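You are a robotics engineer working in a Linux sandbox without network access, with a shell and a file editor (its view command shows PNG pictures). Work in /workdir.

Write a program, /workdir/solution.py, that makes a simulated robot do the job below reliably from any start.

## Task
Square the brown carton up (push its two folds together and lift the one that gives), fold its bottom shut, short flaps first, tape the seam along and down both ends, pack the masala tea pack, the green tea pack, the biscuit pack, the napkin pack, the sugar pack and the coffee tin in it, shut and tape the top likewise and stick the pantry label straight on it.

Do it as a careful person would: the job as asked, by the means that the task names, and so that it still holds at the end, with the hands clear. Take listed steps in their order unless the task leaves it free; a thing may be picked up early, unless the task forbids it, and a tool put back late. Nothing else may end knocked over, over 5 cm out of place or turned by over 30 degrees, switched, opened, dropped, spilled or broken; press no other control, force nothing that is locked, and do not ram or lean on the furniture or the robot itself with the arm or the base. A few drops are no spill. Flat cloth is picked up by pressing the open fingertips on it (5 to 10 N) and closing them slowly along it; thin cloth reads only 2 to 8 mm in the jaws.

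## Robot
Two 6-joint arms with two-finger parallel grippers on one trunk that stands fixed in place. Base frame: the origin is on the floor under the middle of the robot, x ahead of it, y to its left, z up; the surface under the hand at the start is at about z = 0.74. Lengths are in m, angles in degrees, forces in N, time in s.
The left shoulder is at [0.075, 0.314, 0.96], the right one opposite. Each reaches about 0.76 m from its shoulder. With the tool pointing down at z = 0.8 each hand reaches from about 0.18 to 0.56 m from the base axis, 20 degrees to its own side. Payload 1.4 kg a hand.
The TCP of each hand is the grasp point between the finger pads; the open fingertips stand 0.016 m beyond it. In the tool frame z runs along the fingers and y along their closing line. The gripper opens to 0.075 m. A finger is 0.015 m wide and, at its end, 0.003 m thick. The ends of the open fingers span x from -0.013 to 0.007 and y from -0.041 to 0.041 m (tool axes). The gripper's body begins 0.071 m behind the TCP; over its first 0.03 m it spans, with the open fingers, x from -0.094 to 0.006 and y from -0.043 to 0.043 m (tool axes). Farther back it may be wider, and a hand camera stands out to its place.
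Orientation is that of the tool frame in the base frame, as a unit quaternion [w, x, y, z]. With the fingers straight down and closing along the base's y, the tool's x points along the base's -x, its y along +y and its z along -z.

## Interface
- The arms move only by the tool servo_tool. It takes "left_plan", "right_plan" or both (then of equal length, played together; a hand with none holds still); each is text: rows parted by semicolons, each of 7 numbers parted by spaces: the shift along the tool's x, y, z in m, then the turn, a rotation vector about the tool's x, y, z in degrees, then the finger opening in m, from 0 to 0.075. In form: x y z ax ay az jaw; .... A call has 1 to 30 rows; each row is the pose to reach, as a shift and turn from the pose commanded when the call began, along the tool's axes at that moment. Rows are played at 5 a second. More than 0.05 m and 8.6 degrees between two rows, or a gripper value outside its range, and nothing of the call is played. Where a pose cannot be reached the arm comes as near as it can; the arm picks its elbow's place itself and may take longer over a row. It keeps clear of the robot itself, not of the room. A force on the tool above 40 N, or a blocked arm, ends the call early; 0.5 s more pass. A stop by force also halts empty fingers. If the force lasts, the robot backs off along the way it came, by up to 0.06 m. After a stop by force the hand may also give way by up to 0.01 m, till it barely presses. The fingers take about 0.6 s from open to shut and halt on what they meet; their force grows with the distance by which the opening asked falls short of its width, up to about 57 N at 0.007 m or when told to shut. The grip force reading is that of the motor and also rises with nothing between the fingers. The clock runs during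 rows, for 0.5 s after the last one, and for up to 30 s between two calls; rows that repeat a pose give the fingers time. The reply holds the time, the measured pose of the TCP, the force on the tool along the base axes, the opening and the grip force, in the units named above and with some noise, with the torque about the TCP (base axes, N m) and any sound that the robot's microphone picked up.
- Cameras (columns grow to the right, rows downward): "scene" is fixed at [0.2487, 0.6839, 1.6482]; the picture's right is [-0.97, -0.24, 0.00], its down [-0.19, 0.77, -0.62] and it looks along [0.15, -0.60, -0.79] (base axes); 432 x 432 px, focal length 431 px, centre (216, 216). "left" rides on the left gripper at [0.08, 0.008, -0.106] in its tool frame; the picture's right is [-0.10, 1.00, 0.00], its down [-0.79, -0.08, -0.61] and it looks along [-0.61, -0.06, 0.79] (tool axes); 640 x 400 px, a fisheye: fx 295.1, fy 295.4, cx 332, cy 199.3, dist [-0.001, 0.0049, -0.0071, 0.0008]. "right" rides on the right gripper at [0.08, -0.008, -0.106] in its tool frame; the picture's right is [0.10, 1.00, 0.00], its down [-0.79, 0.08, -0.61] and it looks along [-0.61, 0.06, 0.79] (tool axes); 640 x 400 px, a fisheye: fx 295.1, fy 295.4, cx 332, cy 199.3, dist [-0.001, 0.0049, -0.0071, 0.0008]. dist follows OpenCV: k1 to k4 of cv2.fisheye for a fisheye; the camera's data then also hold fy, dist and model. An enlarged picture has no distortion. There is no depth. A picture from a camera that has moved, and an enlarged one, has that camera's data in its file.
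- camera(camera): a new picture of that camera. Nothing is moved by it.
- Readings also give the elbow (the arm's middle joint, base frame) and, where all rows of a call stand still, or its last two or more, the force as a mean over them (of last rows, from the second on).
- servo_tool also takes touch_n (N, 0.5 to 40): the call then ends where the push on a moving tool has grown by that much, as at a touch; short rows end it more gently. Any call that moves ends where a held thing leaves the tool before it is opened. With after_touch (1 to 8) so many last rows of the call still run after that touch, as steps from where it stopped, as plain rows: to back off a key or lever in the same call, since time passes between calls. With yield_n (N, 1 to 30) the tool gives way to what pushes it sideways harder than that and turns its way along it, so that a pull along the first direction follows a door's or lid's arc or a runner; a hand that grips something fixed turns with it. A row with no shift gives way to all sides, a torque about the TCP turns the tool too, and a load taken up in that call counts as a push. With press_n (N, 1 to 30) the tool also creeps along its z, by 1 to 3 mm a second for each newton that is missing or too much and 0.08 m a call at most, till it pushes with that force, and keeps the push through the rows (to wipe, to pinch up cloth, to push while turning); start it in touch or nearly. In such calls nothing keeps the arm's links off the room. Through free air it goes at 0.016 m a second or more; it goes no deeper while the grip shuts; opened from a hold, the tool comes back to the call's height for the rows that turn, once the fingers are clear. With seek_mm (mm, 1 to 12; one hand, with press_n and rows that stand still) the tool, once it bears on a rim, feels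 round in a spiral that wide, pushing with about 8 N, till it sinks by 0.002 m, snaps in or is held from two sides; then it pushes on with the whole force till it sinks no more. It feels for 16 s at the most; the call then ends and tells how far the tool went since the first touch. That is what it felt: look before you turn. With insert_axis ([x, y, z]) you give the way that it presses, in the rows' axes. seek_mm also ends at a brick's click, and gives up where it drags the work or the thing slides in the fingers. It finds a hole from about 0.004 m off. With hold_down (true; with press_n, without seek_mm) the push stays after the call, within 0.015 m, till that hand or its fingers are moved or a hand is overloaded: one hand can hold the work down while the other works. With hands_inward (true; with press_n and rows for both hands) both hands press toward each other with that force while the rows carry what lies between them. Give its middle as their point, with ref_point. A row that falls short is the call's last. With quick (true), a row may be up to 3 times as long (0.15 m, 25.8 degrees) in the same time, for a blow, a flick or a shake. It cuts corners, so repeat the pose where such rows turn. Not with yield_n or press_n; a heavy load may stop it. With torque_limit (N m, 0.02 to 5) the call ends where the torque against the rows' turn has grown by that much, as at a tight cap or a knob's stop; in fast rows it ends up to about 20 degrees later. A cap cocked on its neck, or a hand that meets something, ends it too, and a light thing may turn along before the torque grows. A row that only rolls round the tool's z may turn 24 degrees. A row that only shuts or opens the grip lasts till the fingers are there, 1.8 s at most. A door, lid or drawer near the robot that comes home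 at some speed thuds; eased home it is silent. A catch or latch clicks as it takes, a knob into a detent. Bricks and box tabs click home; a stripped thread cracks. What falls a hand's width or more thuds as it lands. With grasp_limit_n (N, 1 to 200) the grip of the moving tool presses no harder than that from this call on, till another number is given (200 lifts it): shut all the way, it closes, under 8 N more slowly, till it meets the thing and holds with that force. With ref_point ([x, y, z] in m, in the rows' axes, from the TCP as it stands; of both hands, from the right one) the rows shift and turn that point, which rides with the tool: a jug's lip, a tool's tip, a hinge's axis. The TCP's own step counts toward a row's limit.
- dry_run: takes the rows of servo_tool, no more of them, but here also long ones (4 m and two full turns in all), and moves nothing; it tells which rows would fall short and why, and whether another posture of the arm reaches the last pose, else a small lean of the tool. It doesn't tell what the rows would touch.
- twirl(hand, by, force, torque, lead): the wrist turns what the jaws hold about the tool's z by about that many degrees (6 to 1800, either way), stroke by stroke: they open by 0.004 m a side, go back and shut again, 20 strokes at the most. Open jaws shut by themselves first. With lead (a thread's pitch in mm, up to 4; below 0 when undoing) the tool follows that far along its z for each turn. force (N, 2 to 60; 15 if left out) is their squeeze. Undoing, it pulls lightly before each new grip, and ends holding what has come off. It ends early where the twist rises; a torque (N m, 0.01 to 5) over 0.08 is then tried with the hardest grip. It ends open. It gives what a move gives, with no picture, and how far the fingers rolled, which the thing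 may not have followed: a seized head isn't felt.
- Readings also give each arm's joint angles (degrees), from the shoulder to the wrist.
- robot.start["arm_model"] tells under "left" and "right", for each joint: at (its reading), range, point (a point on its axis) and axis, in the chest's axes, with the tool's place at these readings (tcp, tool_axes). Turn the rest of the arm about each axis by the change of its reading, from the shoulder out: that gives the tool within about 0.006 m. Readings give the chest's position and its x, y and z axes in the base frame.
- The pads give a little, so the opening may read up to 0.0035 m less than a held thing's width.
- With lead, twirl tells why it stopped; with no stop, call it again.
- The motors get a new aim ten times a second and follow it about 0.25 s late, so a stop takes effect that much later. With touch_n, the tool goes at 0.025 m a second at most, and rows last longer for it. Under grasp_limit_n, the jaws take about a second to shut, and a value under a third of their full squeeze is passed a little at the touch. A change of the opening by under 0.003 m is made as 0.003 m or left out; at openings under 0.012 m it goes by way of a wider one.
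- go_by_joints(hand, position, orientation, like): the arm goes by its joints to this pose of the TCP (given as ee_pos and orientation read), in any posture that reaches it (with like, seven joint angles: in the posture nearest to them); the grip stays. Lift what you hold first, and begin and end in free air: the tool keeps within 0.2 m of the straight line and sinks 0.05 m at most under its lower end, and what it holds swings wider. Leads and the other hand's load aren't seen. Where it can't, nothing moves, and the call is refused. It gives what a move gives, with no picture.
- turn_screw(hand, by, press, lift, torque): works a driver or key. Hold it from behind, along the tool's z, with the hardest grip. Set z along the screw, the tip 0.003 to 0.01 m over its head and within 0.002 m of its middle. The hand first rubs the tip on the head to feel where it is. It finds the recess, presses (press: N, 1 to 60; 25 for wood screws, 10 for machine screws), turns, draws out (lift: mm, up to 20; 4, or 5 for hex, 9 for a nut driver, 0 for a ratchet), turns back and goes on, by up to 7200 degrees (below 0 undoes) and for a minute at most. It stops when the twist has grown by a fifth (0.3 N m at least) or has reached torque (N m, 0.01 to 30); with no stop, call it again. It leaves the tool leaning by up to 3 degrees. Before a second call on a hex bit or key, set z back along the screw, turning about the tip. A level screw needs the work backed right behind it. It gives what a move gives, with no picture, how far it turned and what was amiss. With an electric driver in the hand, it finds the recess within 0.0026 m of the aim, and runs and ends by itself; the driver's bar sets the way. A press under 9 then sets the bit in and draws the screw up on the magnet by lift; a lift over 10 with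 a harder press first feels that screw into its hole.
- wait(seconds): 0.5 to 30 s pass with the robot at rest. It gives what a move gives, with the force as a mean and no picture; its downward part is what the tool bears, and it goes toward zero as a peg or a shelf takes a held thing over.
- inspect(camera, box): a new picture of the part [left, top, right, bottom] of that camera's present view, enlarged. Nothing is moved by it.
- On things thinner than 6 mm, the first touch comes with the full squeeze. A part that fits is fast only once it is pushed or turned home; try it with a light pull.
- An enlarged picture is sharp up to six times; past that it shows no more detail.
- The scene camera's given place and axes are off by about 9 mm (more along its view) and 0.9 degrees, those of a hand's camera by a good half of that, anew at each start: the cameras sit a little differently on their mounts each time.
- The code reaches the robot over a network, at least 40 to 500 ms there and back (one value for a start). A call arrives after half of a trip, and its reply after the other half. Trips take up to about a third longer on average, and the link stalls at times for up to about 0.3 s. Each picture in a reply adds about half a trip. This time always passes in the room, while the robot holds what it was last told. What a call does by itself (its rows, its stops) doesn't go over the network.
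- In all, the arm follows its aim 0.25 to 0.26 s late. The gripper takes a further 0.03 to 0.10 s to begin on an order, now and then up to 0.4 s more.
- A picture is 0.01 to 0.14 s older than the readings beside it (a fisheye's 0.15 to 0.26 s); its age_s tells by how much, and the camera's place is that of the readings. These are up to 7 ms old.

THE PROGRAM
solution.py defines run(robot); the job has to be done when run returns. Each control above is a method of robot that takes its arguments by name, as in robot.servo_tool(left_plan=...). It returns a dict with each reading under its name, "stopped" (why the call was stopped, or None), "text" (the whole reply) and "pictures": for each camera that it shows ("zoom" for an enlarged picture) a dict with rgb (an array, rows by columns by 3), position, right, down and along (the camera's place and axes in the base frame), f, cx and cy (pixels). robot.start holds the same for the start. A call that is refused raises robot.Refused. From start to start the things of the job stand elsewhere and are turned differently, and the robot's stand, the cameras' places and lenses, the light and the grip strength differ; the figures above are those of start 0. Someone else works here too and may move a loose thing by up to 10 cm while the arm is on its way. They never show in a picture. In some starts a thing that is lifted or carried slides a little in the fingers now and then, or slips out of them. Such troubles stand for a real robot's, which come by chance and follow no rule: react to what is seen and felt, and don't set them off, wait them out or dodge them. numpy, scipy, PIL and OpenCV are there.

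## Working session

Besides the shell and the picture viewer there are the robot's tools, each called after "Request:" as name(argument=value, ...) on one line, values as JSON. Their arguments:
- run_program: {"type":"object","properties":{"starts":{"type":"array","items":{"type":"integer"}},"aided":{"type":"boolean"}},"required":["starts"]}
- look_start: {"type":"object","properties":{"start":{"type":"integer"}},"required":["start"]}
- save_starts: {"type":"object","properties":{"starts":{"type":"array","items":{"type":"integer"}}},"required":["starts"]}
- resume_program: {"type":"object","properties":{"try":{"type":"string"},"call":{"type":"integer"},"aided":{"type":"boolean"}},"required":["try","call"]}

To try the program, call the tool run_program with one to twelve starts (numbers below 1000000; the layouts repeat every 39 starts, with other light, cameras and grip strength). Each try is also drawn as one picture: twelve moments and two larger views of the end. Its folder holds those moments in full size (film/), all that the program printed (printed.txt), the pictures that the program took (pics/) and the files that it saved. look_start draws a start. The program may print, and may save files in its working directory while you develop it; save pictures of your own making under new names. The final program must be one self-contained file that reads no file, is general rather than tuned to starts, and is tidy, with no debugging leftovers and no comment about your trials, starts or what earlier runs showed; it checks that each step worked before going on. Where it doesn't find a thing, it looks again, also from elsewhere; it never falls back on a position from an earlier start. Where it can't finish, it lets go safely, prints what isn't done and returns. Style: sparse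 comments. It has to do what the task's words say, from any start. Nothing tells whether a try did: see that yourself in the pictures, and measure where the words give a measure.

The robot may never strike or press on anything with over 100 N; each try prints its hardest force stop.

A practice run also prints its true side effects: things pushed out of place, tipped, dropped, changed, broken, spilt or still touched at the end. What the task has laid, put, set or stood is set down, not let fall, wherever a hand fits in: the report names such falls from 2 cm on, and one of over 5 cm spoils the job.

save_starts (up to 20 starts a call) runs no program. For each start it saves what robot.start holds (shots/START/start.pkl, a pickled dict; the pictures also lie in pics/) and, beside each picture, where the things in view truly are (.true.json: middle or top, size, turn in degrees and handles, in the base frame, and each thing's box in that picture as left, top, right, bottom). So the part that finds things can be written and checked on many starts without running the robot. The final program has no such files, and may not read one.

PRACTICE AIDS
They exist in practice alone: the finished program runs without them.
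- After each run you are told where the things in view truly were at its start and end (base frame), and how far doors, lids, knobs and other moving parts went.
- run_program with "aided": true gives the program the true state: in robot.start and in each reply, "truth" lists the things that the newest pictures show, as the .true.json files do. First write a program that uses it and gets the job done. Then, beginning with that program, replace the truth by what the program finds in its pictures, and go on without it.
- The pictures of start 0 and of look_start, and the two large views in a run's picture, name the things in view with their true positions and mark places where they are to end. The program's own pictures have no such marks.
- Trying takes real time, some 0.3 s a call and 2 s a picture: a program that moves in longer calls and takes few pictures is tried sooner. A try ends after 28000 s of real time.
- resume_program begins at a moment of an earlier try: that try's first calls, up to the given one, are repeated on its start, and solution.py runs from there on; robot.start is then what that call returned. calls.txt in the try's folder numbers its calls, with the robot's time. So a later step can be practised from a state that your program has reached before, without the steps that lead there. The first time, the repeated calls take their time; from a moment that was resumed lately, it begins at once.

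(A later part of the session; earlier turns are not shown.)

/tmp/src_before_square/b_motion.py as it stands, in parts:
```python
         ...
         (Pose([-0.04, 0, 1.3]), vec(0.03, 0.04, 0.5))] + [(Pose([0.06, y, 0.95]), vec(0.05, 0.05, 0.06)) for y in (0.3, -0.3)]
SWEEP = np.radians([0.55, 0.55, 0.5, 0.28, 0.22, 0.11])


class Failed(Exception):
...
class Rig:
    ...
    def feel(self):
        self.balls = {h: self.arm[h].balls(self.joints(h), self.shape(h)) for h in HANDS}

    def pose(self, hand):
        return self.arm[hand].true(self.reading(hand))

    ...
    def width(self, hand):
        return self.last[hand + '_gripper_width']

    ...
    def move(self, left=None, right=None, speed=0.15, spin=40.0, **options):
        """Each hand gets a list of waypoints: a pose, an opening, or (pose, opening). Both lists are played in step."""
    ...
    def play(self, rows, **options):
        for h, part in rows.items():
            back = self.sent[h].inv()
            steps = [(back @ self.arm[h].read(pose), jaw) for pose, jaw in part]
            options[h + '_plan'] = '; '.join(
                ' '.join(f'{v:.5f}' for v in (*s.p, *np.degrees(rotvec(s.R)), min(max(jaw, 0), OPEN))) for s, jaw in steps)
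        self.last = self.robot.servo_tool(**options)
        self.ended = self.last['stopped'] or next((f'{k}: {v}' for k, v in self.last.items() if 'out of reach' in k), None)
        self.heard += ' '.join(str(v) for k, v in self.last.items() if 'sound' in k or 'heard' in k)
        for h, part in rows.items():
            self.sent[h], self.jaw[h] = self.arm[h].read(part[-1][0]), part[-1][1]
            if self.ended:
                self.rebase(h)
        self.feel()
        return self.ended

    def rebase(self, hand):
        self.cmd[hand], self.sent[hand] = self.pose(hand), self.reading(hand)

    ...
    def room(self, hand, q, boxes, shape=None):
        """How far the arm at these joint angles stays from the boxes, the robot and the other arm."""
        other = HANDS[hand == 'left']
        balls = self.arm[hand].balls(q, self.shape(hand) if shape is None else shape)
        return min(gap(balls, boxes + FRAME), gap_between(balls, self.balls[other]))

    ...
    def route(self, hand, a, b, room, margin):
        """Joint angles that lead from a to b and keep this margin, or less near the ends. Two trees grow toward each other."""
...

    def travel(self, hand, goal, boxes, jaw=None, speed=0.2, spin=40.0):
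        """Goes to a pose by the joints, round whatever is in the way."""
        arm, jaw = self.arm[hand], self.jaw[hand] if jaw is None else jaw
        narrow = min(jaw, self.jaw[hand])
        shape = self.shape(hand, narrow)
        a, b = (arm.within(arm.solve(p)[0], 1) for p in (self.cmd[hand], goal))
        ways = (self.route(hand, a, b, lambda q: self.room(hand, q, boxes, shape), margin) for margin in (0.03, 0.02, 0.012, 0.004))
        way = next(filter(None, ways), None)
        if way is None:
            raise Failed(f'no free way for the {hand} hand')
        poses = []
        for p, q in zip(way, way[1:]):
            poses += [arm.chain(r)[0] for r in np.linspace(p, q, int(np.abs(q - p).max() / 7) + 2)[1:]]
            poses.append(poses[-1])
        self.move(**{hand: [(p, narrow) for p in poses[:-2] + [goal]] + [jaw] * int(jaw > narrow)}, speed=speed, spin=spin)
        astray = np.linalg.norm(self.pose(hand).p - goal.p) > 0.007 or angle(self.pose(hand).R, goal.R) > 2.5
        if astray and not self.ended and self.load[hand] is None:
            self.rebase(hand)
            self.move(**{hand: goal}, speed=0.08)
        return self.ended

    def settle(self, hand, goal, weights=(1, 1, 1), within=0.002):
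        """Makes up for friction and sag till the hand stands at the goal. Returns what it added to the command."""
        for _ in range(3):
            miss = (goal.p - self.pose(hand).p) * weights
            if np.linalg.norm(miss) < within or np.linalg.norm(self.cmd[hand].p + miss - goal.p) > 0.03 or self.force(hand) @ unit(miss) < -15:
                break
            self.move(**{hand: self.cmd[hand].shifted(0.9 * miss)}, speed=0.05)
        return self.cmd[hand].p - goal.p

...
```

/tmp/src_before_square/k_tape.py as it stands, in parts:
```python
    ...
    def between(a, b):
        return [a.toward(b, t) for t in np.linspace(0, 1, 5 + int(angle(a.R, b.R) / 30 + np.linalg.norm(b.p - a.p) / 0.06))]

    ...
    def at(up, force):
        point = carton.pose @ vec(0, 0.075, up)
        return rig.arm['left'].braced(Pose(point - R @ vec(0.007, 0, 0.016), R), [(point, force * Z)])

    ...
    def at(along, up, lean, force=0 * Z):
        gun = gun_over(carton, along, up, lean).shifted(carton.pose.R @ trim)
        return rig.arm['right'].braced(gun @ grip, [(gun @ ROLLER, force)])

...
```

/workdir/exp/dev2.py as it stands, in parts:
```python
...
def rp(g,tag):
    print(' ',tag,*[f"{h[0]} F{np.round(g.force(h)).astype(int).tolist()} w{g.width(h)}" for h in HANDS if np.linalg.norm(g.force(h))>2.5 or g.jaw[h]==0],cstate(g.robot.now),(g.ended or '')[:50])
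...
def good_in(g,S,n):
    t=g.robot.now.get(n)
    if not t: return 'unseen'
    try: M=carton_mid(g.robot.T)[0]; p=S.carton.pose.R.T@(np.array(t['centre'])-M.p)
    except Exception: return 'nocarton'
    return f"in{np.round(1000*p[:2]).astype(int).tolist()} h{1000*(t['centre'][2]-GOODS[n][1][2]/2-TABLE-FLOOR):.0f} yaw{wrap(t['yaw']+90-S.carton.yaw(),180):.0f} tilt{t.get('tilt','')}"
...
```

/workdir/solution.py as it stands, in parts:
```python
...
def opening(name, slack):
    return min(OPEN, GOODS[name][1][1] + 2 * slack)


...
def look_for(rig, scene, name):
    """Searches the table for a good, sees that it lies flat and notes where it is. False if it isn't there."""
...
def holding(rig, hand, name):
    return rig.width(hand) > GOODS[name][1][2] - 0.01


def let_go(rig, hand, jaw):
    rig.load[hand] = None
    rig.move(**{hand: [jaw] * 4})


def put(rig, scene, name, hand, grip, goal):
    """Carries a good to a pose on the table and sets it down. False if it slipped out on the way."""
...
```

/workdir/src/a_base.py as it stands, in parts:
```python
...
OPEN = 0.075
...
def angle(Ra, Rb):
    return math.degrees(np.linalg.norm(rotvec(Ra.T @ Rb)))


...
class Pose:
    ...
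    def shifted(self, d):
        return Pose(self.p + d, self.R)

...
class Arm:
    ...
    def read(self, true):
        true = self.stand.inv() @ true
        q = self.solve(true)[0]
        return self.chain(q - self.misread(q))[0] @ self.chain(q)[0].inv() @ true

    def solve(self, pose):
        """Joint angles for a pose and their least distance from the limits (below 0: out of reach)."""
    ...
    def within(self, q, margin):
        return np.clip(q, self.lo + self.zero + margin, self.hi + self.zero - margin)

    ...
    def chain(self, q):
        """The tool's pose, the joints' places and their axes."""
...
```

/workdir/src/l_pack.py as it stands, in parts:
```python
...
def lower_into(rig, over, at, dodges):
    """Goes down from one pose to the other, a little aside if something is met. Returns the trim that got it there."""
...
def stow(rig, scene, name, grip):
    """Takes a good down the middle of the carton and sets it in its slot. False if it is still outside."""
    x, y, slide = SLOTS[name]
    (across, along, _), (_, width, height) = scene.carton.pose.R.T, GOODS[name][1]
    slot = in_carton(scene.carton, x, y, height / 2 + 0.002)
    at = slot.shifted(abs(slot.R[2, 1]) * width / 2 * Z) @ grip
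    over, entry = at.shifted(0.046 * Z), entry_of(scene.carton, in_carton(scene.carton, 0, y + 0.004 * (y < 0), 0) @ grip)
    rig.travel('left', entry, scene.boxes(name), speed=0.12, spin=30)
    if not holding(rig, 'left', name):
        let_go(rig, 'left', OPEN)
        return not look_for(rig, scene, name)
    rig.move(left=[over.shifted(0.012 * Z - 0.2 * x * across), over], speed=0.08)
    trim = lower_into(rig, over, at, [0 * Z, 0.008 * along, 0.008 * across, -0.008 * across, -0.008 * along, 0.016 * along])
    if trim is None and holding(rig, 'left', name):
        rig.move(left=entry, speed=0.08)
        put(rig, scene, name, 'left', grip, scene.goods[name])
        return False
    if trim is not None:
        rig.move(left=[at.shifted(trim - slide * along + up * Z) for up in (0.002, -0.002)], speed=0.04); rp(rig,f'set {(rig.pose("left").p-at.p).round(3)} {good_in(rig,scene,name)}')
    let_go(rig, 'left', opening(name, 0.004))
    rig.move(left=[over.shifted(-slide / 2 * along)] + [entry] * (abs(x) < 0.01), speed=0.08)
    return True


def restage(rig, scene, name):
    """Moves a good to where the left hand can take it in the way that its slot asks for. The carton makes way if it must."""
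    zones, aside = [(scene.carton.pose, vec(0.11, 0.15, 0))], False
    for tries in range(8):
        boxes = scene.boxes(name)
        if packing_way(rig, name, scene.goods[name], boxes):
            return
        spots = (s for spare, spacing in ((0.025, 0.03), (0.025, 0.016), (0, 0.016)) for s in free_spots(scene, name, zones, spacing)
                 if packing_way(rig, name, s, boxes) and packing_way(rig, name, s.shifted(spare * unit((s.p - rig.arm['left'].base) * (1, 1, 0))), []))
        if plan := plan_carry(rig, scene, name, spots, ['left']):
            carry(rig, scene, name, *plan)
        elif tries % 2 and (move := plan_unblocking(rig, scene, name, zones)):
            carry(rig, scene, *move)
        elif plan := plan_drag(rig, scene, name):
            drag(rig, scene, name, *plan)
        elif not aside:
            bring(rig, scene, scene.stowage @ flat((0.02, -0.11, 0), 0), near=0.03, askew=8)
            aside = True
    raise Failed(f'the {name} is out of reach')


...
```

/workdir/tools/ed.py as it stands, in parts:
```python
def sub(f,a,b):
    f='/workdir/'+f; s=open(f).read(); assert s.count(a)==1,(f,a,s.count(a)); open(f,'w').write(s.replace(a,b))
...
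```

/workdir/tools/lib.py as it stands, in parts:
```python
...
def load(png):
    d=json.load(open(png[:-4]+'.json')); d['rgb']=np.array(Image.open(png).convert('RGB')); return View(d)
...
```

```bash
cd /workdir && cat runs/{109,11?,120}_start*/log.txt 2>/dev/null | grep "^STOP" | sed -E 's/STOP c[0-9]+ //; s/\[\[.*//; s/row [0-9]+/row N/g; s/short by.*//; s/; the commanded.*//' | sort | uniq -c | sort -rn | cut -c1-220; ls -d runs/{109,11?,120}_start* | wc -l; grep -n "rig.travel\|\.ended" src/*.py | grep -v "^src/b_motion\|^src/g_goods\|^src/l_pack\|^src/j_flaps\|^src/f_scene" | cut -c1-220
```

```text
      6 ['tape_end', 'tape_once', 'travel'] stopped in row N (right hand): the held thing left the tool
      5 ['pack_good', 'w', 'pick'] stopped in row N (left hand): the held thing left the tool
      5 ['clear', 'w', 'pick'] stopped in row N (left hand): the held thing left the tool
      3 ['tape_end', 'tape_once', 'take_gun'] stopped in row N (right hand): the held thing left the tool
      2 ['w', 'stow', 'travel'] stopped in row N (left hand): the held thing left the tool
      2 ['tape_once', 'put_gun', 'travel'] stopped in row N (right hand): the held thing left the tool
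      2 ['carry', 'w', 'pick'] stopped in row N (right hand): the held thing left the tool
      2 ['attempt', 'make_room', 'slide_sheet'] right hand out of reach, : row N (row N: the arm would meet the robot's body; 
      1 ['w', 'put', 'travel'] stopped in row N (left hand): the held thing left the tool
      1 ['tape_once', 'lay_strip', 'travel'] stopped in row N (right hand): the held thing left the tool
      1 ['tape_end', 'tape_once', 'put_gun'] stopped in row N (right hand): the held thing left the tool
      1 ['see_carton', 'overview', 'travel'] right hand out of reach, : row N (row N: the arm would meet the other arm; 
      1 ['recover_gun', 'draw_gun', 'move'] stopped in row N (right hand): the held thing left the tool
      1 ['look_round', 'rest', 'travel'] stopped in row N (left hand): the held thing left the tool
      1 ['fold_top_short', 'trap_right_flap', 'crease_flap'] stopped in row N (left hand): the arm was blocked (hand on something outside)
      1 ['draw_gun', 'w', 'grasp_gun'] stopped in row N (right hand): the force on the tool passed its limit at 40 N (the readings are from after the stop)
50
src/c_calibrate.py:143:        rig.travel(hand, sided(hand, *SURVEY[-1]), UNKNOWN, jaw=OPEN)
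src/c_calibrate.py:146:            rig.travel(hand, sided(hand, *posture), UNKNOWN)
src/h_square.py:83:    rig.travel('left', backing(0.141, 0.04, lean), scene.boxes(), jaw=0.0)
src/h_square.py:84:    rig.travel('right', swung(start, 0, 0.03) if start else poking(-0.318, 0.045), scene.boxes(), jaw=OPEN)
src/i_turn.py:138:    rig.travel(hand, poses[0], scene.boxes(), jaw=0.06)
src/i_turn.py:146:    held = 0.0015 < rig.width(hand) < 0.007 and not rig.ended
src/i_turn.py:157:    rig.travel('left', above, scene.boxes(), jaw=0.0)
src/k_tape.py:48:    rig.travel('right', (scene.gun @ grip).shifted(0.085 * Z), scene.boxes(), jaw=OPEN)
src/k_tape.py:55:    if not rig.ended and rig.pose('right').p[2] < at.p[2] + 0.015:
src/k_tape.py:175:    rig.travel('right', against(top() + 0.05 * Z, Z, R), scene.boxes(), jaw=OPEN)
src/k_tape.py:258:            rig.travel('right', (scene.holster @ scene.grip).shifted(0.06 * Z), scene.boxes(), speed=0.08, spin=20)
src/k_tape.py:297:    rig.travel('left', vantage(rig, 'left', held @ grip.inv() @ np.vstack(GUN_TAPE), scene.boxes()), scene.boxes(), jaw=OPEN)
src/k_tape.py:313:    rig.travel('left', at(0.085, 0), scene.boxes(), jaw=OPEN)
src/k_tape.py:342:        if rig.ended or np.abs(trim).max() > 0.05:
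src/k_tape.py:346:    rig.travel('right', at(wall - 0.05, -0.055, -32), scene.boxes(), speed=0.08, spin=20)
src/k_tape.py:382:    rig.travel('right', vantage(rig, 'right', carton.pose @ np.vstack([tail - 0.05 * X, tail + 0.05 * X]), scene.boxes(), out), scene.boxes())
src/k_tape.py:394:        rig.travel('right', gun_over(scene.carton, -0.23, 0.03, -25) @ HANGING, scene.boxes(), speed=0.08, spin=20); gs(rig,scene,'shown',HANGING)
src/m_label.py:55:    rig.travel('right', label_pinch(scene.label, way, -0.095, 0.015), scene.boxes(), jaw=0.04)
src/m_label.py:71:    rig.travel('right', laying(place, way, 42).shifted(0.045 * Z), scene.boxes('label'), speed=0.1, spin=25)
src/m_label.py:73:    rig.travel('left', vantage(rig, 'left', guess @ LABEL, scene.boxes(), guess.R[:, 2]), scene.boxes(), jaw=OPEN)
src/m_label.py:88:    rig.travel('left', dab(rig, place, 0.08, 0, 0.07), scene.boxes(), jaw=0.0)
```

```bash
cd /workdir && cat src/k_tape.py
```

```text
GUN_WEIGHT = vec(-0.01, -0.015, 0), 4.2
GUN_BALLS = np.array([(0, 0, 0, 0.056), (0.06, -0.04, 0, 0.034), (0.1045, -0.058, 0.015, 0.015), (0.1045, -0.058, -0.015, 0.015),
                      (-0.12, -0.027, 0, 0.018), (-0.175, -0.027, 0, 0.018)])
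TAPED_AT = flat((0.01, 0, 7), 0)


def gun_grip(lean, way, along, aside=0):
    """The hand's pose in the gun's frame, across the handle."""
    return Pose([along, -0.027, 0.0004 * abs(aside) - 0.008], rot(X, -aside) @ frame(vec(sind(lean), 0, -cosd(lean)), y=way * Y))


TAPING, HANGING = gun_grip(25, -1, -0.083), gun_grip(22, -1, -0.075)
TURNING = [gun_grip(20, 1, -0.115)] + [gun_grip(lean, 1, -0.145, aside) for aside in (0, 12, 24) for lean in (20, 30, 40)]


def stands(gun):
    return bool(abs(gun.R[2, 2]) < 0.5)


def gun_reach(rig, grip, *poses):
    return rig.arm['right'].margin(*[(pose @ grip).shifted(up * Z) for pose in poses for up in (0, 0.09)])


def search_gun(rig, scene):
    sight, fallen = look_round(rig, scene, (2, 4, 5, 6), ['right']), scene.holster is not None
    found = find_gun(sight, scene.boxes('gun'), fallen=fallen)
    if found[1] < 0.75:
        views = overview(rig, scene, [found[0] @ part for part in GUN], ['right']).views + look_round(rig, scene, (1, 3, 4), ['right']).views
        found = find_gun(Sight(rig, sight.views + views), scene.boxes('gun'), fallen=fallen)
    scene.gun = scene.sure('tape gun', found)


def see_gun(rig, scene):
    """Looks at the gun from where the right hand is. True if it is about where it was thought to be."""
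    old = scene.gun
    pose, quality = find_gun(Sight(rig, [rig.look('right')]), near=old)
    if quality < 0.6 or np.linalg.norm(pose.p - old.p) > 0.025:
        search_gun(rig, scene)
        return False
    scene.gun = pose
    return True


def grasp_gun(rig, scene, grip, squeeze=200):
    """Shuts the right hand on the gun's handle or roll. False if the gun was not there."""
    rig.travel('right', (scene.gun @ grip).shifted(0.085 * Z), scene.boxes(), jaw=OPEN)
    if not see_gun(rig, scene) or gun_reach(rig, grip, scene.gun) < 2.5:
        return False
    at, scene.gun_home = scene.gun @ grip, scene.gun_home or scene.gun
    width, jaw = (0.031, 0.06) if grip.p[0] < -0.06 else (0.057, OPEN)
    rig.move(right=(at.shifted(0.045 * Z), jaw), speed=0.1)
    rig.move(right=at.shifted(rig.settle('right', at.shifted(0.045 * Z), within=0.003)), speed=0.06)
    if not rig.ended and rig.pose('right').p[2] < at.p[2] + 0.015:
        rig.settle('right', at)
        rig.move(right=[0.0] * 6, grasp_limit_n=squeeze)
        if abs(rig.width('right') - width) < 0.013:
            return True
    rig.move(right=[jaw, jaw, at.shifted(0.085 * Z)], speed=0.1)
    return False


def release_gun(rig, scene, pose, away=Z):
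    rig.load['right'], rig.weight['right'], scene.gun = None, None, pose
    rig.move(right=[min(OPEN, rig.width('right') + 0.037)] * 3 + [(rig.cmd['right'].shifted(0.085 * away), OPEN)], speed=0.08)


def gun_path(start, goal, tip=0):
    """The gun's poses as it slides to a goal and is tipped sideways by this angle. To turn over, it is stood on its head on the way."""
    def between(a, b):
        return [a.toward(b, t) for t in np.linspace(0, 1, 5 + int(angle(a.R, b.R) / 30 + np.linalg.norm(b.p - a.p) / 0.06))]

    def raised(pose, pitch):
        R = rot(vec(0.25, 1, 0), -15 * sind(pitch) ** 2) @ rot(cross(Z, pose.R[:, 0]), pitch) @ pose.R
        return grounded(pose @ ROLLER - R @ ROLLER, R)

    if start.R[2] @ goal.R[2] < 0:
        up, down = ([raised(pose, pitch) for pitch in range(0, 91, 15)] for pose in (start, goal))
        return up + [pose.shifted(0.02 * Z) for pose in between(up[-1], down[-1])] + down[::-1]
    ahead = unit(goal.R[:, 0] * (1, 1, 0))
    return between(start, goal) + [grounded(goal.p + 0.0008 * a * cross(ahead, Z), rot(ahead, a) @ goal.R) for a in np.linspace(0, tip, 5) if a]


def hand_path(path, grip, last_grip):
    """The grip changes at the path's ends only, so that the hand leads a hanging gun through the plumb line."""
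    return [pose @ grip.toward(last_grip, 0.5 + min(k, 5) / 10 - min(len(path) - 1 - k, 4) / 8) for k, pose in enumerate(path)]


def draw_gun(rig, scene, grip, last_grip, goal, tip=0):
    """Moves the gun by its handle or roll. Where the grip is to change, it is held loosely enough to swing in the fingers."""
    if grasp_gun(rig, scene, grip, 200 if last_grip is grip else 12):
        path = gun_path(scene.gun, goal, tip)
        poses = [rig.arm['right'].braced(p, [(p.p, -1.5 * Z)]) for p in hand_path(path, grip, last_grip)]
        rig.move(right=poses + poses[-1:], speed=0.06, spin=25)
        release_gun(rig, scene, path[-1], -poses[-1].R[:, 2] if tip else Z)
        (search_gun if tip else see_gun)(rig, scene)


def slide_gun(rig, scene, goal, askew=8):
    """Draws and turns the gun on the table."""
    for _ in range(6):
        if np.linalg.norm(scene.gun.p - goal.p) < 0.02 and angle(scene.gun.R, goal.R) < askew:
            return
        grip = max(TURNING, key=lambda grip: min(gun_reach(rig, grip, scene.gun, goal), 8))
        draw_gun(rig, scene, grip, grip, goal)
    raise Failed('the tape gun could not be turned')


def gun_grips(gun):
    """Grips from above on a fallen gun's roll or handle."""
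    up = gun.R[2]
    side = Pose(-0.027 * Y, rot(X, 90 * round(math.atan2(-up[1], up[2]) * 2 / math.pi))) @ Pose(0.027 * Y)
    for lean, way in itertools.product((0, 15, -15, 30, -30), (1, -1)) if stands(gun) else ():
        yield Pose(0.035 * rot(Z, lean) @ up, frame(rot(Z, lean) @ -up, y=way * Z))
    for aside, along, lean, way in itertools.product((0, 12, -12, 24, -24), (-0.115, -0.145), (15, 0, 30, -15, -30, -45), (1, -1)):
        yield side @ gun_grip(lean, way, along, aside)


def plan_recovery(rig, scene):
    """The grips, goal and tipping angle with which a fallen gun comes nearest to how it lay before."""
    gun, home, boxes, random = scene.gun, scene.holster, scene.boxes('gun'), np.random.default_rng(0)

    def room(pose):
        return min(gap(np.c_[pose @ GUN_BALLS[:, :3], GUN_BALLS[:, 3]], boxes), scene.inland(pose.p) - 0.03)

    def fits(grip):
        at, itself = gun @ grip, [box_of(gun, part) for part in (GUN_HEAD, GUN[bool(grip.p[0] > -0.06)])]
        return ((at @ finger_points(0.06))[:, 2].min() > TABLE - 0.002 and gun_reach(rig, grip, gun) > 6
                and all(rig.clearance('right', at.shifted(up * Z), boxes + itself, OPEN) > 0.005 for up in (0, 0.05, 0.085)))

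    def free(poses):
        return all(rig.clearance('right', pose, boxes, OPEN) > 0.005 for pose in poses[::-1])

    def cost(end):
        if end.R[2, 2] < -0.5:
            return np.linalg.norm(end @ ROLLER - handy) + abs(wrap(yaw_of(end) - 70)) / 600
        far = max(np.linalg.norm((end @ (-0.13 * X) - rig.arm['right'].base)[:2]) - 0.45, 0)
        return np.linalg.norm(end.p - home.p) + abs(wrap(yaw_of(end) - yaw_of(home))) / 400 + 4 * far * (gun.R[2, 2] < 0.5) - 9 * (end.R[2, 2] > 0.5)

    face_down, handy, options = gun.R[2, 2] < -0.5, vec(0.36, -0.36, TABLE), []
    kept = [(grip, grip) for grip in gun_grips(gun) if fits(grip)]
    swung = [(grip, gun_grip(lean, np.sign(grip.R[1, 1]), grip.p[0])) for grip, _ in kept for lean in (30, 15, 45)
             if face_down and grip.p[0] < -0.13 and abs(grip.R[1, 1]) > 0.99 and grip.R[0, 2] > sind(10 - lean)]
    swung = [pair for pair in swung if free(hand_path(gun_path(gun, home), *pair)[:8])]
    way = vec(*((handy - 0.1 * Y if face_down else home.p) - gun.p)[:2], wrap((70 if face_down else yaw_of(home)) - yaw_of(gun)))
    for step in [way] + [way * random.random() + random.normal(size=3) * (0.06, 0.06, 40) * random.uniform(0.2, 1.5) for _ in range(400)]:
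        goal = Pose(gun.p + step * (1, 1, 0), rot(Z, step[2]) @ gun.R)
        options.append((goal, kept, goal, 0))
        if stands(gun):
            tip = math.copysign(42, -gun.R[2, 1])
            options.append((gun_path(goal, goal, 90 * np.sign(tip))[-1], kept, goal, tip))
        if swung:
            R = rot(Z, random.uniform(0, 360))
            goal = grounded(handy + 0.06 * random.normal(size=3) - R @ ROLLER, R)
            options.append((goal, swung, goal, 0))
    for end, pairs, goal, tip in sorted(options, key=lambda option: cost(option[0])):
        path = gun_path(gun, goal, tip)
        for grip, last_grip in pairs if all(room(pose) > min(room(gun) - 0.003, 0.006) for pose in [end] + path) else ():
            poses = hand_path(path, grip, last_grip)
            if free(poses + [poses[-1].shifted(0.085 * (-poses[-1].R[:, 2] if tip else Z))]):
                return grip, last_grip, goal, tip
    return None


def pull_gun(rig, scene):
    """With the fingertips, draws the handle of a gun that cannot be gripped to where the arm works best."""
    def top():
        return scene.gun @ vec(-0.14, -0.027, 0) + 0.014 * Z

    way = 0.08 * unit((vec(0.38, -0.4, 0) - top()) * (1, 1, 0))
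    R = fingertip_on(rig, 'right', [top(), top() + way], scene.boxes('gun') + [box_of(scene.gun, GUN_HEAD)])
    if R is None:
        raise Failed('the tape gun has fallen out of reach')
    rig.travel('right', against(top() + 0.05 * Z, Z, R), scene.boxes(), jaw=OPEN)
    if see_gun(rig, scene):
        draw_along(rig, 'right', top(), R, way, 5, 2.5)
        search_gun(rig, scene)


def recover_gun(rig, scene):
    """Brings a gun that has slipped out of the fingers back to where it was taken from."""
    if scene.gun is None:
        search_gun(rig, scene)
    for _ in range(10):
        if scene.holster is None or np.linalg.norm(scene.gun.p - scene.holster.p) < 0.04 and angle(scene.gun.R, scene.holster.R) < 20:
            return
        if plan := plan_recovery(rig, scene):
            draw_gun(rig, scene, *plan)
        else:
            pull_gun(rig, scene)
    raise Failed('the tape gun could not be brought back')


def plan_gun_rest(rig, scene):
    """The nearest pose in which the gun can be taken for taping."""
    options, boxes = [], scene.boxes('gun')
    grips = [grip for grip in TURNING if gun_reach(rig, grip, scene.gun) > 5] or TURNING
    for turn, dx, dy in itertools.product(range(0, 71, 5), np.arange(-0.21, 0.04, 0.03), np.arange(-0.03, 0.16, 0.03)):
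        pose = Pose(scene.gun.p + (dx, dy, 0), rot(Z, turn) @ scene.gun.R)
        reach = gun_reach(rig, TAPING, pose)
        if reach > 6 and pose.p[1] < max(scene.gun.p[1] + 0.01, -0.38):
            reach = min(reach, max(gun_reach(rig, grip, pose) for grip in grips) + 5)
            swept = [np.c_[scene.gun.toward(pose, t) @ GUN_BALLS[:, :3], GUN_BALLS[:, 3]] for t in (0.5, 1)]
            room = min(gap(swept[0], boxes) + 0.015, gap(swept[1], boxes), rig.clearance('right', pose @ TAPING, boxes, OPEN))
            options.append((min(reach, 20) + 2 * min(reach, 11) + 1000 * min(room, 0.025) - turn / 10 - 100 * math.hypot(dx, dy), pose))
    if not options:
        raise Failed('the tape gun is out of reach')
    return max(options, key=lambda o: o[0])[1]


def hold_gun(rig, scene, grip):
    scene.grip = grip
    rig.load['right'] = np.c_[grip.inv() @ GUN_BALLS[:, :3], GUN_BALLS[:, 3]]
    rig.weight['right'] = grip.inv() @ GUN_WEIGHT[0], GUN_WEIGHT[1]


def has_gun(rig):
    return rig.width('right') > 0.017


def watch_gun(rig, scene, slide=0.007):
    """Looks from the right hand how the gun lies in the fingers. False if it has slid or turned in them."""
    view, old = rig.look('right'), scene.grip
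    held = view.pose @ rig.mount['right'].inv()

    def grip(x):
        return gun_grip(x[0], -1, x[1]).shifted(x[2] * Z)

    fit = Fit([Patch(view, rig.grey['right'], held @ (0.03 * X), 0.1, 200)], lambda p: np.clip((p.tint[..., 0] - 0.17) / 0.1, -1, 1 - p.like('card')),
              lambda x: [held @ grip(x).inv() @ part for part in GUN], list(itertools.product(range(-8, 53, 10), np.arange(-0.18, -0.065, 0.01), [0])),
              (4, 0.005, 0.003), lambda x: 0.003 * (((x[0] - 22) / 10) ** 2 + (x[2] / 0.006) ** 2))
    if fit.quality > 0.6:
        hold_gun(rig, scene, grip(fit.x))
    print('watch',np.round(fit.x*(1,1000,1000)),round(fit.quality,2))
    return has_gun(rig) and abs(scene.grip.p[0] - old.p[0]) < slide and angle(scene.grip.R, old.R) < 10


def take_gun(rig, scene):
    for _ in range(5):
        recover_gun(rig, scene)
        if gun_reach(rig, TAPING, scene.gun) < 6:
            slide_gun(rig, scene, plan_gun_rest(rig, scene))
        if grasp_gun(rig, scene, TAPING):
            scene.holster, scene.gun = scene.gun, None
            hold_gun(rig, scene, TAPING)
            rig.move(right=(scene.holster @ TAPING).shifted(0.06 * Z), speed=0.06)
            if has_gun(rig):
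                return
            release_gun(rig, scene, scene.holster)
    raise Failed('the tape gun could not be taken')


def put_gun(rig, scene):
    watch_gun(rig, scene)
    for _ in range(3):
        if has_gun(rig):
            rig.travel('right', (scene.holster @ scene.grip).shifted(0.06 * Z), scene.boxes(), speed=0.08, spin=20)
        if not has_gun(rig):
            return release_gun(rig, scene, None)
        if watch_gun(rig, scene, 0.015):
            break
    at = scene.holster @ Pose(scene.grip.p, min(scene.grip.R, HANGING.R, key=lambda R: R[0, 2]))
    rig.move(right=at.shifted(0.015 * Z), speed=0.05, spin=20)
    trim = rig.settle('right', at.shifted(0.015 * Z), within=0.004)
    rig.weight['right'] = None
    rig.move(right=[at.shifted(trim * (1, 1, 0) + up * Z) for up in (0.025, 0.012, 0.002)], speed=0.04); gs(rig,scene,'down',at)
    release_gun(rig, scene, scene.holster)


def gun_over(carton, along, up, lean):
    """The gun's pose with its roller this far along the seam and above the rim, leaning ahead by this angle."""
    ahead = carton.pose.R[:, 1]
    x, y = -cosd(lean) * Z - sind(lean) * ahead, sind(lean) * Z - cosd(lean) * ahead
    R = np.column_stack([x, y, cross(x, y)])
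    return Pose(carton.pose @ vec(0, along, up) - R @ ROLLER, R)


def find_grip(sight, held, grip):
    """The hand's pose in the gun's frame, from the outline of the roll, the tape and the roller."""
    def moved(x):
        return grip @ Pose(x[:3], from_rotvec(np.radians(x[3:])))

    def shape(x):
        gun = held @ moved(x).inv()
        return [gun @ part for part in GUN_TAPE]

    patches = [Patch(v, sight.grey[v.hand], held @ grip.inv() @ vec(0.03, -0.02, 0), 0.14, 256) for v in sight.views]
    spread = vec(0.012, 0.003, 0.006, 2, 8, 2)
    fit = Fit(patches, lambda p: p.like('red', 'orange') - p.like('grey') * (1 - p.dark), shape,
              [vec(0, 0, 0, 0, a, 0) for a in (-10, 0, 10)], spread / 2, lambda x: 0.002 * np.sum((x / spread) ** 2))
    return moved(fit.x), fit.quality


def see_grip(rig, scene):
    held, grip = rig.pose('right'), scene.grip
    rig.travel('left', vantage(rig, 'left', held @ grip.inv() @ np.vstack(GUN_TAPE), scene.boxes()), scene.boxes(), jaw=OPEN)
    sight = Sight(rig, [rig.look(h) for h in HANDS])
    seen, quality = find_grip(sight, held, grip)
    print('grip',seen,round(quality,2),'true',grip_truth(rig))
    return seen if quality > 0.6 else None


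def hold_flaps(rig, scene):
    """The left hand presses both long flaps shut, a finger on each, and so holds the carton on the table."""
    carton = scene.carton
    R = carton.pose.R @ rot(X, -45) @ frame(-Z, x=Y)

    def at(up, force):
        point = carton.pose @ vec(0, 0.075, up)
        return rig.arm['left'].braced(Pose(point - R @ vec(0.007, 0, 0.016), R), [(point, force * Z)])

    rig.travel('left', at(0.085, 0), scene.boxes(), jaw=OPEN)
    rig.settle('left', at(0.085, 0), within=0.003)
    firm = 12 if min(carton.flaps.values()) < 80 else 4
    rig.move(left=[at(0.045, firm / 6), at(0.02, firm * 2 / 3), at(0.003, 12), (at(0.003, 13), 0.045)], speed=0.05)
    return rig.pose('left').p[2] < at(0.016, 0).p[2]


def lift_off(rig, scene):
    if np.linalg.norm(rig.pose('left').p - scene.carton.pose.p) < 0.13:
        rig.move(left=[rig.pose('left'), rig.pose('left').shifted(scene.carton.pose.R @ vec(0, 0.03, 0.05))], speed=0.06)
        rest(rig, scene, 'left')


def lay_strip(rig, scene, grip):
    """Rolls tape up the right wall and along the seam, and dips the gun beyond the far end, where its blade cuts."""
    carton, trim = scene.carton, np.zeros(3)
    wall, top, ahead = -LONG / 2 - 0.0137, 0.016, carton.pose.R[:, 1]

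    def at(along, up, lean, force=0 * Z):
        gun = gun_over(carton, along, up, lean).shifted(carton.pose.R @ trim)
        return rig.arm['right'].braced(gun @ grip, [(gun @ ROLLER, force)])

    def roller():
        return carton.pose.inv() @ (rig.pose('right') @ grip.inv() @ ROLLER)

    def go(*way, free):
        rig.move(right=[at(*w) for w in way], speed=0.04)
        trim[:] += 0.7 * (vec(0, *way[-1][:2]) - roller()) * free
        gs(rig,scene,f'{np.round(1000*roller()).astype(int).tolist()}',grip,'gun.txt')
        if rig.ended or np.abs(trim).max() > 0.05:
            rig.move(right=[rig.pose('right'), rig.pose('right').shifted(0.06 * Z)], speed=0.06)
            raise Failed('the tape gun was held up')

    rig.travel('right', at(wall - 0.05, -0.055, -32), scene.boxes(), speed=0.08, spin=20)
    if not watch_gun(rig, scene):
        return False
    go((wall - 0.03, -0.055, -32), free=(1, 1, 1))
    go((wall - 0.014, -0.055, -32), free=(1, 1, 1))
    go((wall, -0.055, -32, -ahead), free=(1, 0, 1))
    go((wall, -0.055, -32, -7 * ahead), free=(1, 0, 1))
    against_wall = roller()[1]
    go((wall, -0.035, -31, -7 * ahead), free=(1, 0, 0))
    for up in np.arange(-0.015, 0.06, 0.008):
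        go((wall, up, -28, -6 * ahead), free=(1, 0, 0))
        if roller()[1] > against_wall + 0.008 and roller()[2] > 0:
            break
    trim[2] = roller()[2] - top + 0.003
    go((roller()[1], top, -22, 4 * Z), (-0.10, top, -15, 8 * Z), free=(1, 0, 0))
    go((-0.07, top, -12, 8 * Z), free=(1, 1, 0))
    go((-0.035, top, -10, 8 * Z), free=(1, 1, 0))
    carton.flaps.update(near=90, far=90)
    lift_off(rig, scene)
    for along in (0.0, 0.035, 0.07, 0.1):
        go((along, top, -8, 8 * Z), free=(1, 1, 0))
    rig.heard = ''
    go((0.115, top, -8, 4 * Z), (0.13, top, -8, Z), (0.143, 0, -10), (0.15, -0.012, -10), free=0)
    for up in (-0.02, -0.035):
        if 'snap' not in rig.heard:
            go((0.165, up, -10), free=0)
    rig.move(right=[at(0.17, 0.05, -8), at(0.12, 0.07, -8)], speed=0.06); gs(rig,scene,'cut',grip)
    rig.move(right=at(-0.21, 0.06, -20), speed=0.15)
    return True


def strip_holds(rig, scene):
    """Looks whether the flaps are shut, with tape along the seam and down the right wall."""
    carton = see_carton(rig, scene, flaps=('near', 'far'))
    tail = np.linspace((0, 0, -0.008), (0, 0, -0.036), 10) - (LONG + CARD) / 2 * Y
    out, along = carton.hinge('right')[1], taped(scene.sight, carton, SEAM, Z)
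    rig.travel('right', vantage(rig, 'right', carton.pose @ np.vstack([tail - 0.05 * X, tail + 0.05 * X]), scene.boxes(), out), scene.boxes())
    down = taped(Sight(rig, [rig.look('right')]), carton, tail, out); print('taped', along, down)
    if min(carton.flaps['near'], carton.flaps['far']) < 70 or along < 0.88 or down < 0.75:
        return False
    carton.flaps.update(near=90, far=90)
    return True


def tape_once(rig, scene):
    """Takes the gun, lays a strip and puts the gun down again. False if it did not come to that."""
    take_gun(rig, scene)
    try:
        rig.travel('right', gun_over(scene.carton, -0.23, 0.03, -25) @ HANGING, scene.boxes(), speed=0.08, spin=20); gs(rig,scene,'shown',HANGING)
        grip = watch_gun(rig, scene, 0.022) and see_grip(rig, scene)
        return grip and hold_flaps(rig, scene) and lay_strip(rig, scene, grip)
    finally:
        lift_off(rig, scene)
        put_gun(rig, scene)
        recover_gun(rig, scene)


def tape_end(rig, scene):
    for _ in range(4):
        bring(rig, scene, scene.bench @ TAPED_AT, near=0.025, askew=8)
        if not tape_once(rig, scene):
            see_carton(rig, scene, flaps=('near', 'far'))
        elif strip_holds(rig, scene):
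            return
    raise Failed('the tape does not hold')


def half_turn(rig, scene):
    bring(rig, scene, scene.bench @ TAPED_AT @ flat((0, 0, 180), 0))
    scene.carton = scene.carton.renamed()


def return_gun(rig, scene):
    recover_gun(rig, scene)
    slide_gun(rig, scene, scene.gun_home, 12)
```

```bash
cd /workdir && cp -r src /tmp/src_before_slip && python3 - <<'EOF'
exec(open('/workdir/tools/ed.py').read())
f='src/b_motion.py'
sub(f,"""        for h, part in rows.items():
            self.sent[h], self.jaw[h] = self.arm[h].read(part[-1][0]), part[-1][1]
            if self.ended:
                self.rebase(h)
        self.feel()
        return self.ended
""","""        for h, part in rows.items():
            self.sent[h], self.jaw[h] = self.arm[h].read(part[-1][0]), part[-1][1]
            if self.ended:
                self.rebase(h)
        if self.ended and 'left the tool' in self.ended:  # the fingers need time to shut before their opening tells it
            self.last = self.robot.servo_tool(**{h + '_plan': '; '.join([f'0 0 0 0 0 0 {self.jaw[h]:.5f}'] * 6) for h in rows})
        self.feel()
        return self.ended
""")
between(f,"    def travel(self","    def settle(self",'''    def waypoints(self, hand, goal, boxes, jaw):
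        """Poses that lead to the goal by the joints, round whatever is in the way."""
        arm, shape = self.arm[hand], self.shape(hand, jaw)
        a, b = (arm.within(arm.solve(p)[0], 1) for p in (self.cmd[hand], goal))
        ways = (self.route(hand, a, b, lambda q: self.room(hand, q, boxes, shape), margin) for margin in (0.03, 0.02, 0.012, 0.004))
        way = next(filter(None, ways), None)
        if way is None:
            raise Failed(f'no free way for the {hand} hand')
        poses = []
        for p, q in zip(way, way[1:]):
            poses += [arm.chain(r)[0] for r in np.linspace(p, q, int(np.abs(q - p).max() / 7) + 2)[1:]]
            poses.append(poses[-1])
        return [(p, jaw) for p in poses[:-2] + [goal]]

    def travel(self, hand, goal, boxes, jaw=None, speed=0.2, spin=40.0):
        """Takes the hand to a pose, or as far as where its load slips out."""
        jaw = self.jaw[hand] if jaw is None else jaw
        for last in (False, False, True):
            narrow = min(jaw, self.jaw[hand])
            self.move(**{hand: self.waypoints(hand, goal, boxes, narrow) + [jaw] * int(jaw > narrow)}, speed=speed, spin=spin)
            off = np.linalg.norm(self.pose(hand).p - goal.p)
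            if not self.ended or off < 0.03 or self.load[hand] is not None and self.width(hand) < EMPTY:
                break
            if last or 'force' in self.ended or 'blocked' in self.ended:
                raise Failed(f'the {hand} hand was held up on its way')
        if (off > 0.007 or angle(self.pose(hand).R, goal.R) > 2.5) and not self.ended and self.load[hand] is None:
            self.rebase(hand)
            self.move(**{hand: goal}, speed=0.08)

''')
sub(f,"SWEEP = np.radians([0.55, 0.55, 0.5, 0.28, 0.22, 0.11])","SWEEP = np.radians([0.55, 0.55, 0.5, 0.28, 0.22, 0.11])\nEMPTY = 0.017")
sub('src/k_tape.py',"return rig.width('right') > 0.017","return rig.width('right') > EMPTY")
f='src/l_pack.py'
between(f,"    if not holding(rig, 'left', name):\n        let_go(rig, 'left', OPEN)","def restage",'''    if holding(rig, 'left', name):
        rig.move(left=[over.shifted(0.012 * Z - 0.2 * x * across), over], speed=0.08)
        trim = lower_into(rig, over, at, [0 * Z, 0.008 * along, 0.008 * across, -0.008 * across, -0.008 * along, 0.016 * along])
        if trim is not None and holding(rig, 'left', name):
            rig.move(left=[at.shifted(trim - slide * along + up * Z) for up in (0.002, -0.002)], speed=0.04); rp(rig,f'set {(rig.pose("left").p-at.p).round(3)} {good_in(rig,scene,name)}')
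            let_go(rig, 'left', opening(name, 0.004))
            rig.move(left=[over.shifted(-slide / 2 * along)] + [entry] * (abs(x) < 0.01), speed=0.08)
            return True
        rig.move(left=[over, entry], speed=0.08)
    if holding(rig, 'left', name):
        put(rig, scene, name, 'left', grip, scene.goods[name])
        return False
    let_go(rig, 'left', OPEN)
    return not look_for(rig, scene, name)


''')
EOF
grep -n "= rig.travel\|if rig.travel\|return rig.travel\|travel(" exp/dev*.py src/*.py | grep -v "^src.*    rig.travel" | cut -c1-200; cat exp/full.py; cat tools/ed.py; sed -n '/def stow/,/def restage/p' src/l_pack.py; cat src/m_label.py
```

```text
src/b_motion.py:185:    def travel(self, hand, goal, boxes, jaw=None, speed=0.2, spin=40.0):
TAGS='room square stands bshort flaps strip1 half strip2 side upright packed tshort top strip3 half2 strip4 gun label end'.split()
STAGES=[(t,(lambda g,S,n=n,f=f: attempt(g,S,n,globals().get(f.__name__,f)))) for t,(n,f) in zip(TAGS,STEPS)]
STOP=None
def run(robot):
    drive(robot,STAGES,stop=STOP)
def sub(f,a,b):
    f='/workdir/'+f; s=open(f).read(); assert s.count(a)==1,(f,a,s.count(a)); open(f,'w').write(s.replace(a,b))
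def between(f,a,b,new):
    f='/workdir/'+f; s=open(f).read(); i=s.index(a); j=s.index(b,i+1) if b else len(s); open(f,'w').write(s[:i]+new+s[j:])
def stow(rig, scene, name, grip):
    """Takes a good down the middle of the carton and sets it in its slot. False if it is still outside."""
    x, y, slide = SLOTS[name]
    (across, along, _), (_, width, height) = scene.carton.pose.R.T, GOODS[name][1]
    slot = in_carton(scene.carton, x, y, height / 2 + 0.002)
    at = slot.shifted(abs(slot.R[2, 1]) * width / 2 * Z) @ grip
    over, entry = at.shifted(0.046 * Z), entry_of(scene.carton, in_carton(scene.carton, 0, y + 0.004 * (y < 0), 0) @ grip)
    rig.travel('left', entry, scene.boxes(name), speed=0.12, spin=30)
    if holding(rig, 'left', name):
        rig.move(left=[over.shifted(0.012 * Z - 0.2 * x * across), over], speed=0.08)
        trim = lower_into(rig, over, at, [0 * Z, 0.008 * along, 0.008 * across, -0.008 * across, -0.008 * along, 0.016 * along])
        if trim is not None and holding(rig, 'left', name):
            rig.move(left=[at.shifted(trim - slide * along + up * Z) for up in (0.002, -0.002)], speed=0.04); rp(rig,f'set {(rig.pose("left").p-at.p).round(3)} {good_in(rig,scene,name)}')
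            let_go(rig, 'left', opening(name, 0.004))
            rig.move(left=[over.shifted(-slide / 2 * along)] + [entry] * (abs(x) < 0.01), speed=0.08)
            return True
        rig.move(left=[over, entry], speed=0.08)
    if holding(rig, 'left', name):
        put(rig, scene, name, 'left', grip, scene.goods[name])
        return False
    let_go(rig, 'left', OPEN)
    return not look_for(rig, scene, name)


def restage(rig, scene, name):


PINCH, DROOP = -0.042, 14
PEELING = ((-0.055, 0.012), (-0.072, 0.04), (-0.085, 0.085), (-0.085, 0.125))


def label_pinch(label, way, along=PINCH, up=0.0):
    """The hand's pose with its fingertips above and below a spot on the label's middle line."""
    pitch, swerve, flip = way
    R = label.R @ rot(Y, pitch)
    R = frame(R @ rot(Z, swerve) @ X, y=flip * R[:, 2])
    return Pose(label @ vec(along, 0, up) - R @ TIP, R)


def label_place(carton, side):
    """On a long flap, beside the seam and along it."""
    return carton.pose @ Pose(vec(side * 0.043, -0.01, CARD / 2), rot(Z, 90))


def laying(place, way, slope):
    """The hand's pose with the label's free end at its place and the rest rising at this slope."""
    return label_pinch(place, (25, *way[1:]), 0.057 - 0.1 * cosd(slope), 0.1 * sind(slope))


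def fit_label(sight, guess, steps):
    """Fits the label's outline. The steps are those of its place and of its turns about its own axes."""
    def pose(x):
        return guess @ Pose(x[:3], from_rotvec(np.radians(x[3:])))

    def evidence(p):
        return 2 * np.clip(p.light / 0.3 + 0.3, 0, 1) * (np.linalg.norm(p.tint, axis=2) < 0.3) - 1

    fit = Fit(sight.patches(guess.p, 0.1, 200), evidence, lambda x: [pose(x) @ LABEL], [np.zeros(6)], steps)
    return pose(fit.x), fit.quality


def plan_label(rig, scene):
    """The way to pinch the label and the flap to stick it on, with which both taking and laying are easy."""
    boxes, options = scene.boxes('label', 'carton'), []
    for way in itertools.product((25, 32, 40, 48, 18), (0, -15, 15, -30, 30), (1, -1)):
        poses = [label_pinch(scene.label, way, *step) for step in ((-0.095, 0.015), (PINCH, 0), PEELING[-1])]
        taking = min(ease(rig, 'right', p, scene.boxes('label'), shape=hand_shape(0.04)) for p in poses) - abs(way[0] - 25) / 4 - abs(way[1]) / 6
        for side in (1, -1):
            poses = [laying(label_place(scene.carton, side), way, slope) for slope in (4, 55)]
            options.append((taking + min(ease(rig, 'right', p, boxes) for p in poses), way, side))
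    score, way, side = max(options, key=lambda o: o[0]); print('label plan',round(score),way,side)
    if score < -60:
        raise Failed('the label is out of reach')
    return way, side


def take_label(rig, scene, way):
    """Pinches the end of the label that overhangs the feeder and peels the label off. False if it was not there."""
    rest(rig, scene, 'left')
    rig.travel('right', label_pinch(scene.label, way, -0.095, 0.015), scene.boxes(), jaw=0.04)
    label, quality = fit_label(Sight(rig, [rig.look('right')]), scene.label, (0.005, 0.005, 0.003, 0, 0, 4)); print('label',label,quality,rig.robot.T['pantry label']['centre'])
    if quality < 0.7 or np.linalg.norm(label.p - scene.label.p) > 0.03:
        return False
    rig.move(right=label_pinch(label, way, -0.075), speed=0.06)
    rig.move(right=label_pinch(label, way).shifted(rig.settle('right', label_pinch(label, way, -0.075))), speed=0.04)
    trim = rig.settle('right', label_pinch(label, way))
    rig.move(right=[0.02, 0.01, 0.0, 0.0, 0.0], grasp_limit_n=30); ls(rig,'shut')
    rig.move(right=[label_pinch(label, way, *step).shifted(trim) for step in PEELING], speed=0.04); ls(rig,'peeled')
    return True


def show_label(rig, scene, way, place):
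    """Brings the label over its place and looks how it hangs. Returns the way that it is truly held, or None."""
    hanging = label_pinch(Pose(0 * Z), (-DROOP, *way[1:])).inv()
    rig.load['right'] = np.c_[hanging @ np.array([(0, 0, 0), (0.035, 0.015, 0), (0.035, -0.015, 0)]), (0.04, 0.03, 0.03)]
    rig.travel('right', laying(place, way, 42).shifted(0.045 * Z), scene.boxes('label'), speed=0.1, spin=25)
    guess = rig.pose('right') @ hanging
    rig.travel('left', vantage(rig, 'left', guess @ LABEL, scene.boxes(), guess.R[:, 2]), scene.boxes(), jaw=OPEN)
    seen, quality = fit_label(Sight(rig, [rig.look('left')]), guess, (0.005, 0.005, 0, 0, 4, 4)); print('hanging',guess,seen,quality); ls(rig,'hang')
    askew = yaw_of(guess.inv() @ seen)
    held = quality > 0.6 or rig.width('right') > 0.00015
    return (way[0], way[1] - askew * (abs(askew) > 4 and quality > 0.45), way[2]) if held else None


def dab(rig, place, along, force=0.0, up=0.0):
    """The command with which the left fingertips press on the label."""
    point = place @ vec(along, 0, up)
    return rig.arm['left'].braced(against(point, Z, place.R @ rot(Y, 20) @ frame(-Z, x=X)), [(point, force * Z)])


def lay_label(rig, scene, way, place):
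    """The free end touches first. The left hand holds it while the right one lets go, then presses it on all over."""
    rig.travel('left', dab(rig, place, 0.08, 0, 0.07), scene.boxes(), jaw=0.0)
    above = laying(place, way, 42).shifted(0.015 * Z)
    rig.move(right=above, speed=0.05)
    trim = rig.settle('right', above)
    rig.move(right=[laying(place, way, slope).shifted(trim) for slope in (42, 34, 26, 18, 10, 5)], speed=0.03); ls(rig,'laid')
    rig.move(left=[dab(rig, place, along, *push) for along in (0.045, 0.015) for push in ((0, 0.012), (0,), (7,), (7,), (0,))][:-1], speed=0.05)
    held, rig.load['right'] = rig.cmd['right'].shifted(0.003 * Z), None
    rig.move(right=[(held, 0.012)] * 3 + [held.shifted(-0.035 * place.R[:, 0]), held @ Pose(-0.08 * Z)], speed=0.03); ls(rig,'free')
    rest(rig, scene, 'right')
    rig.move(left=[dab(rig, place, 0.015), dab(rig, place, 0.015, 0, 0.012)], speed=0.05)
    for jaw, spots in ((0.0, np.linspace(0.052, -0.052, 9)), (0.054, np.linspace(-0.052, 0.052, 7))):
        rig.move(left=[(dab(rig, place, along, *push), jaw) for along in spots for push in ((0, 0.012), (0,), (7,), (7,), (0,), (0, 0.012))], speed=0.08); ls(rig,'dabbed')
    rig.move(left=dab(rig, place, 0.052, 0, 0.05))


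def stick_label(rig, scene):
    bring(rig, scene, scene.bench, near=0.03, askew=8)
    for _ in range(4):
        way, side = plan_label(rig, scene)
        place = label_place(scene.carton, side)
        if take_label(rig, scene, way) and (way := show_label(rig, scene, way, place)):
            break
        rig.load['right'] = None
        scene.label = scene.sure('label', find_label(look_round(rig, scene, (2, 4, 5, 6), ['right'])))
    else:
        raise Failed('the label could not be taken')
    scene.label = None
    lay_label(rig, scene, way, place)
    place = label_place(see_carton(rig, scene), side)
    seen, quality = fit_label(scene.sight, place, (0.005, 0.005, 0, 0, 0, 4)); print('stuck',place,seen,quality); ls(rig,'end')
    if quality < 0.5 or angle(seen.R, place.R) > 8:
        raise Failed('the label does not sit straight on the carton')
```

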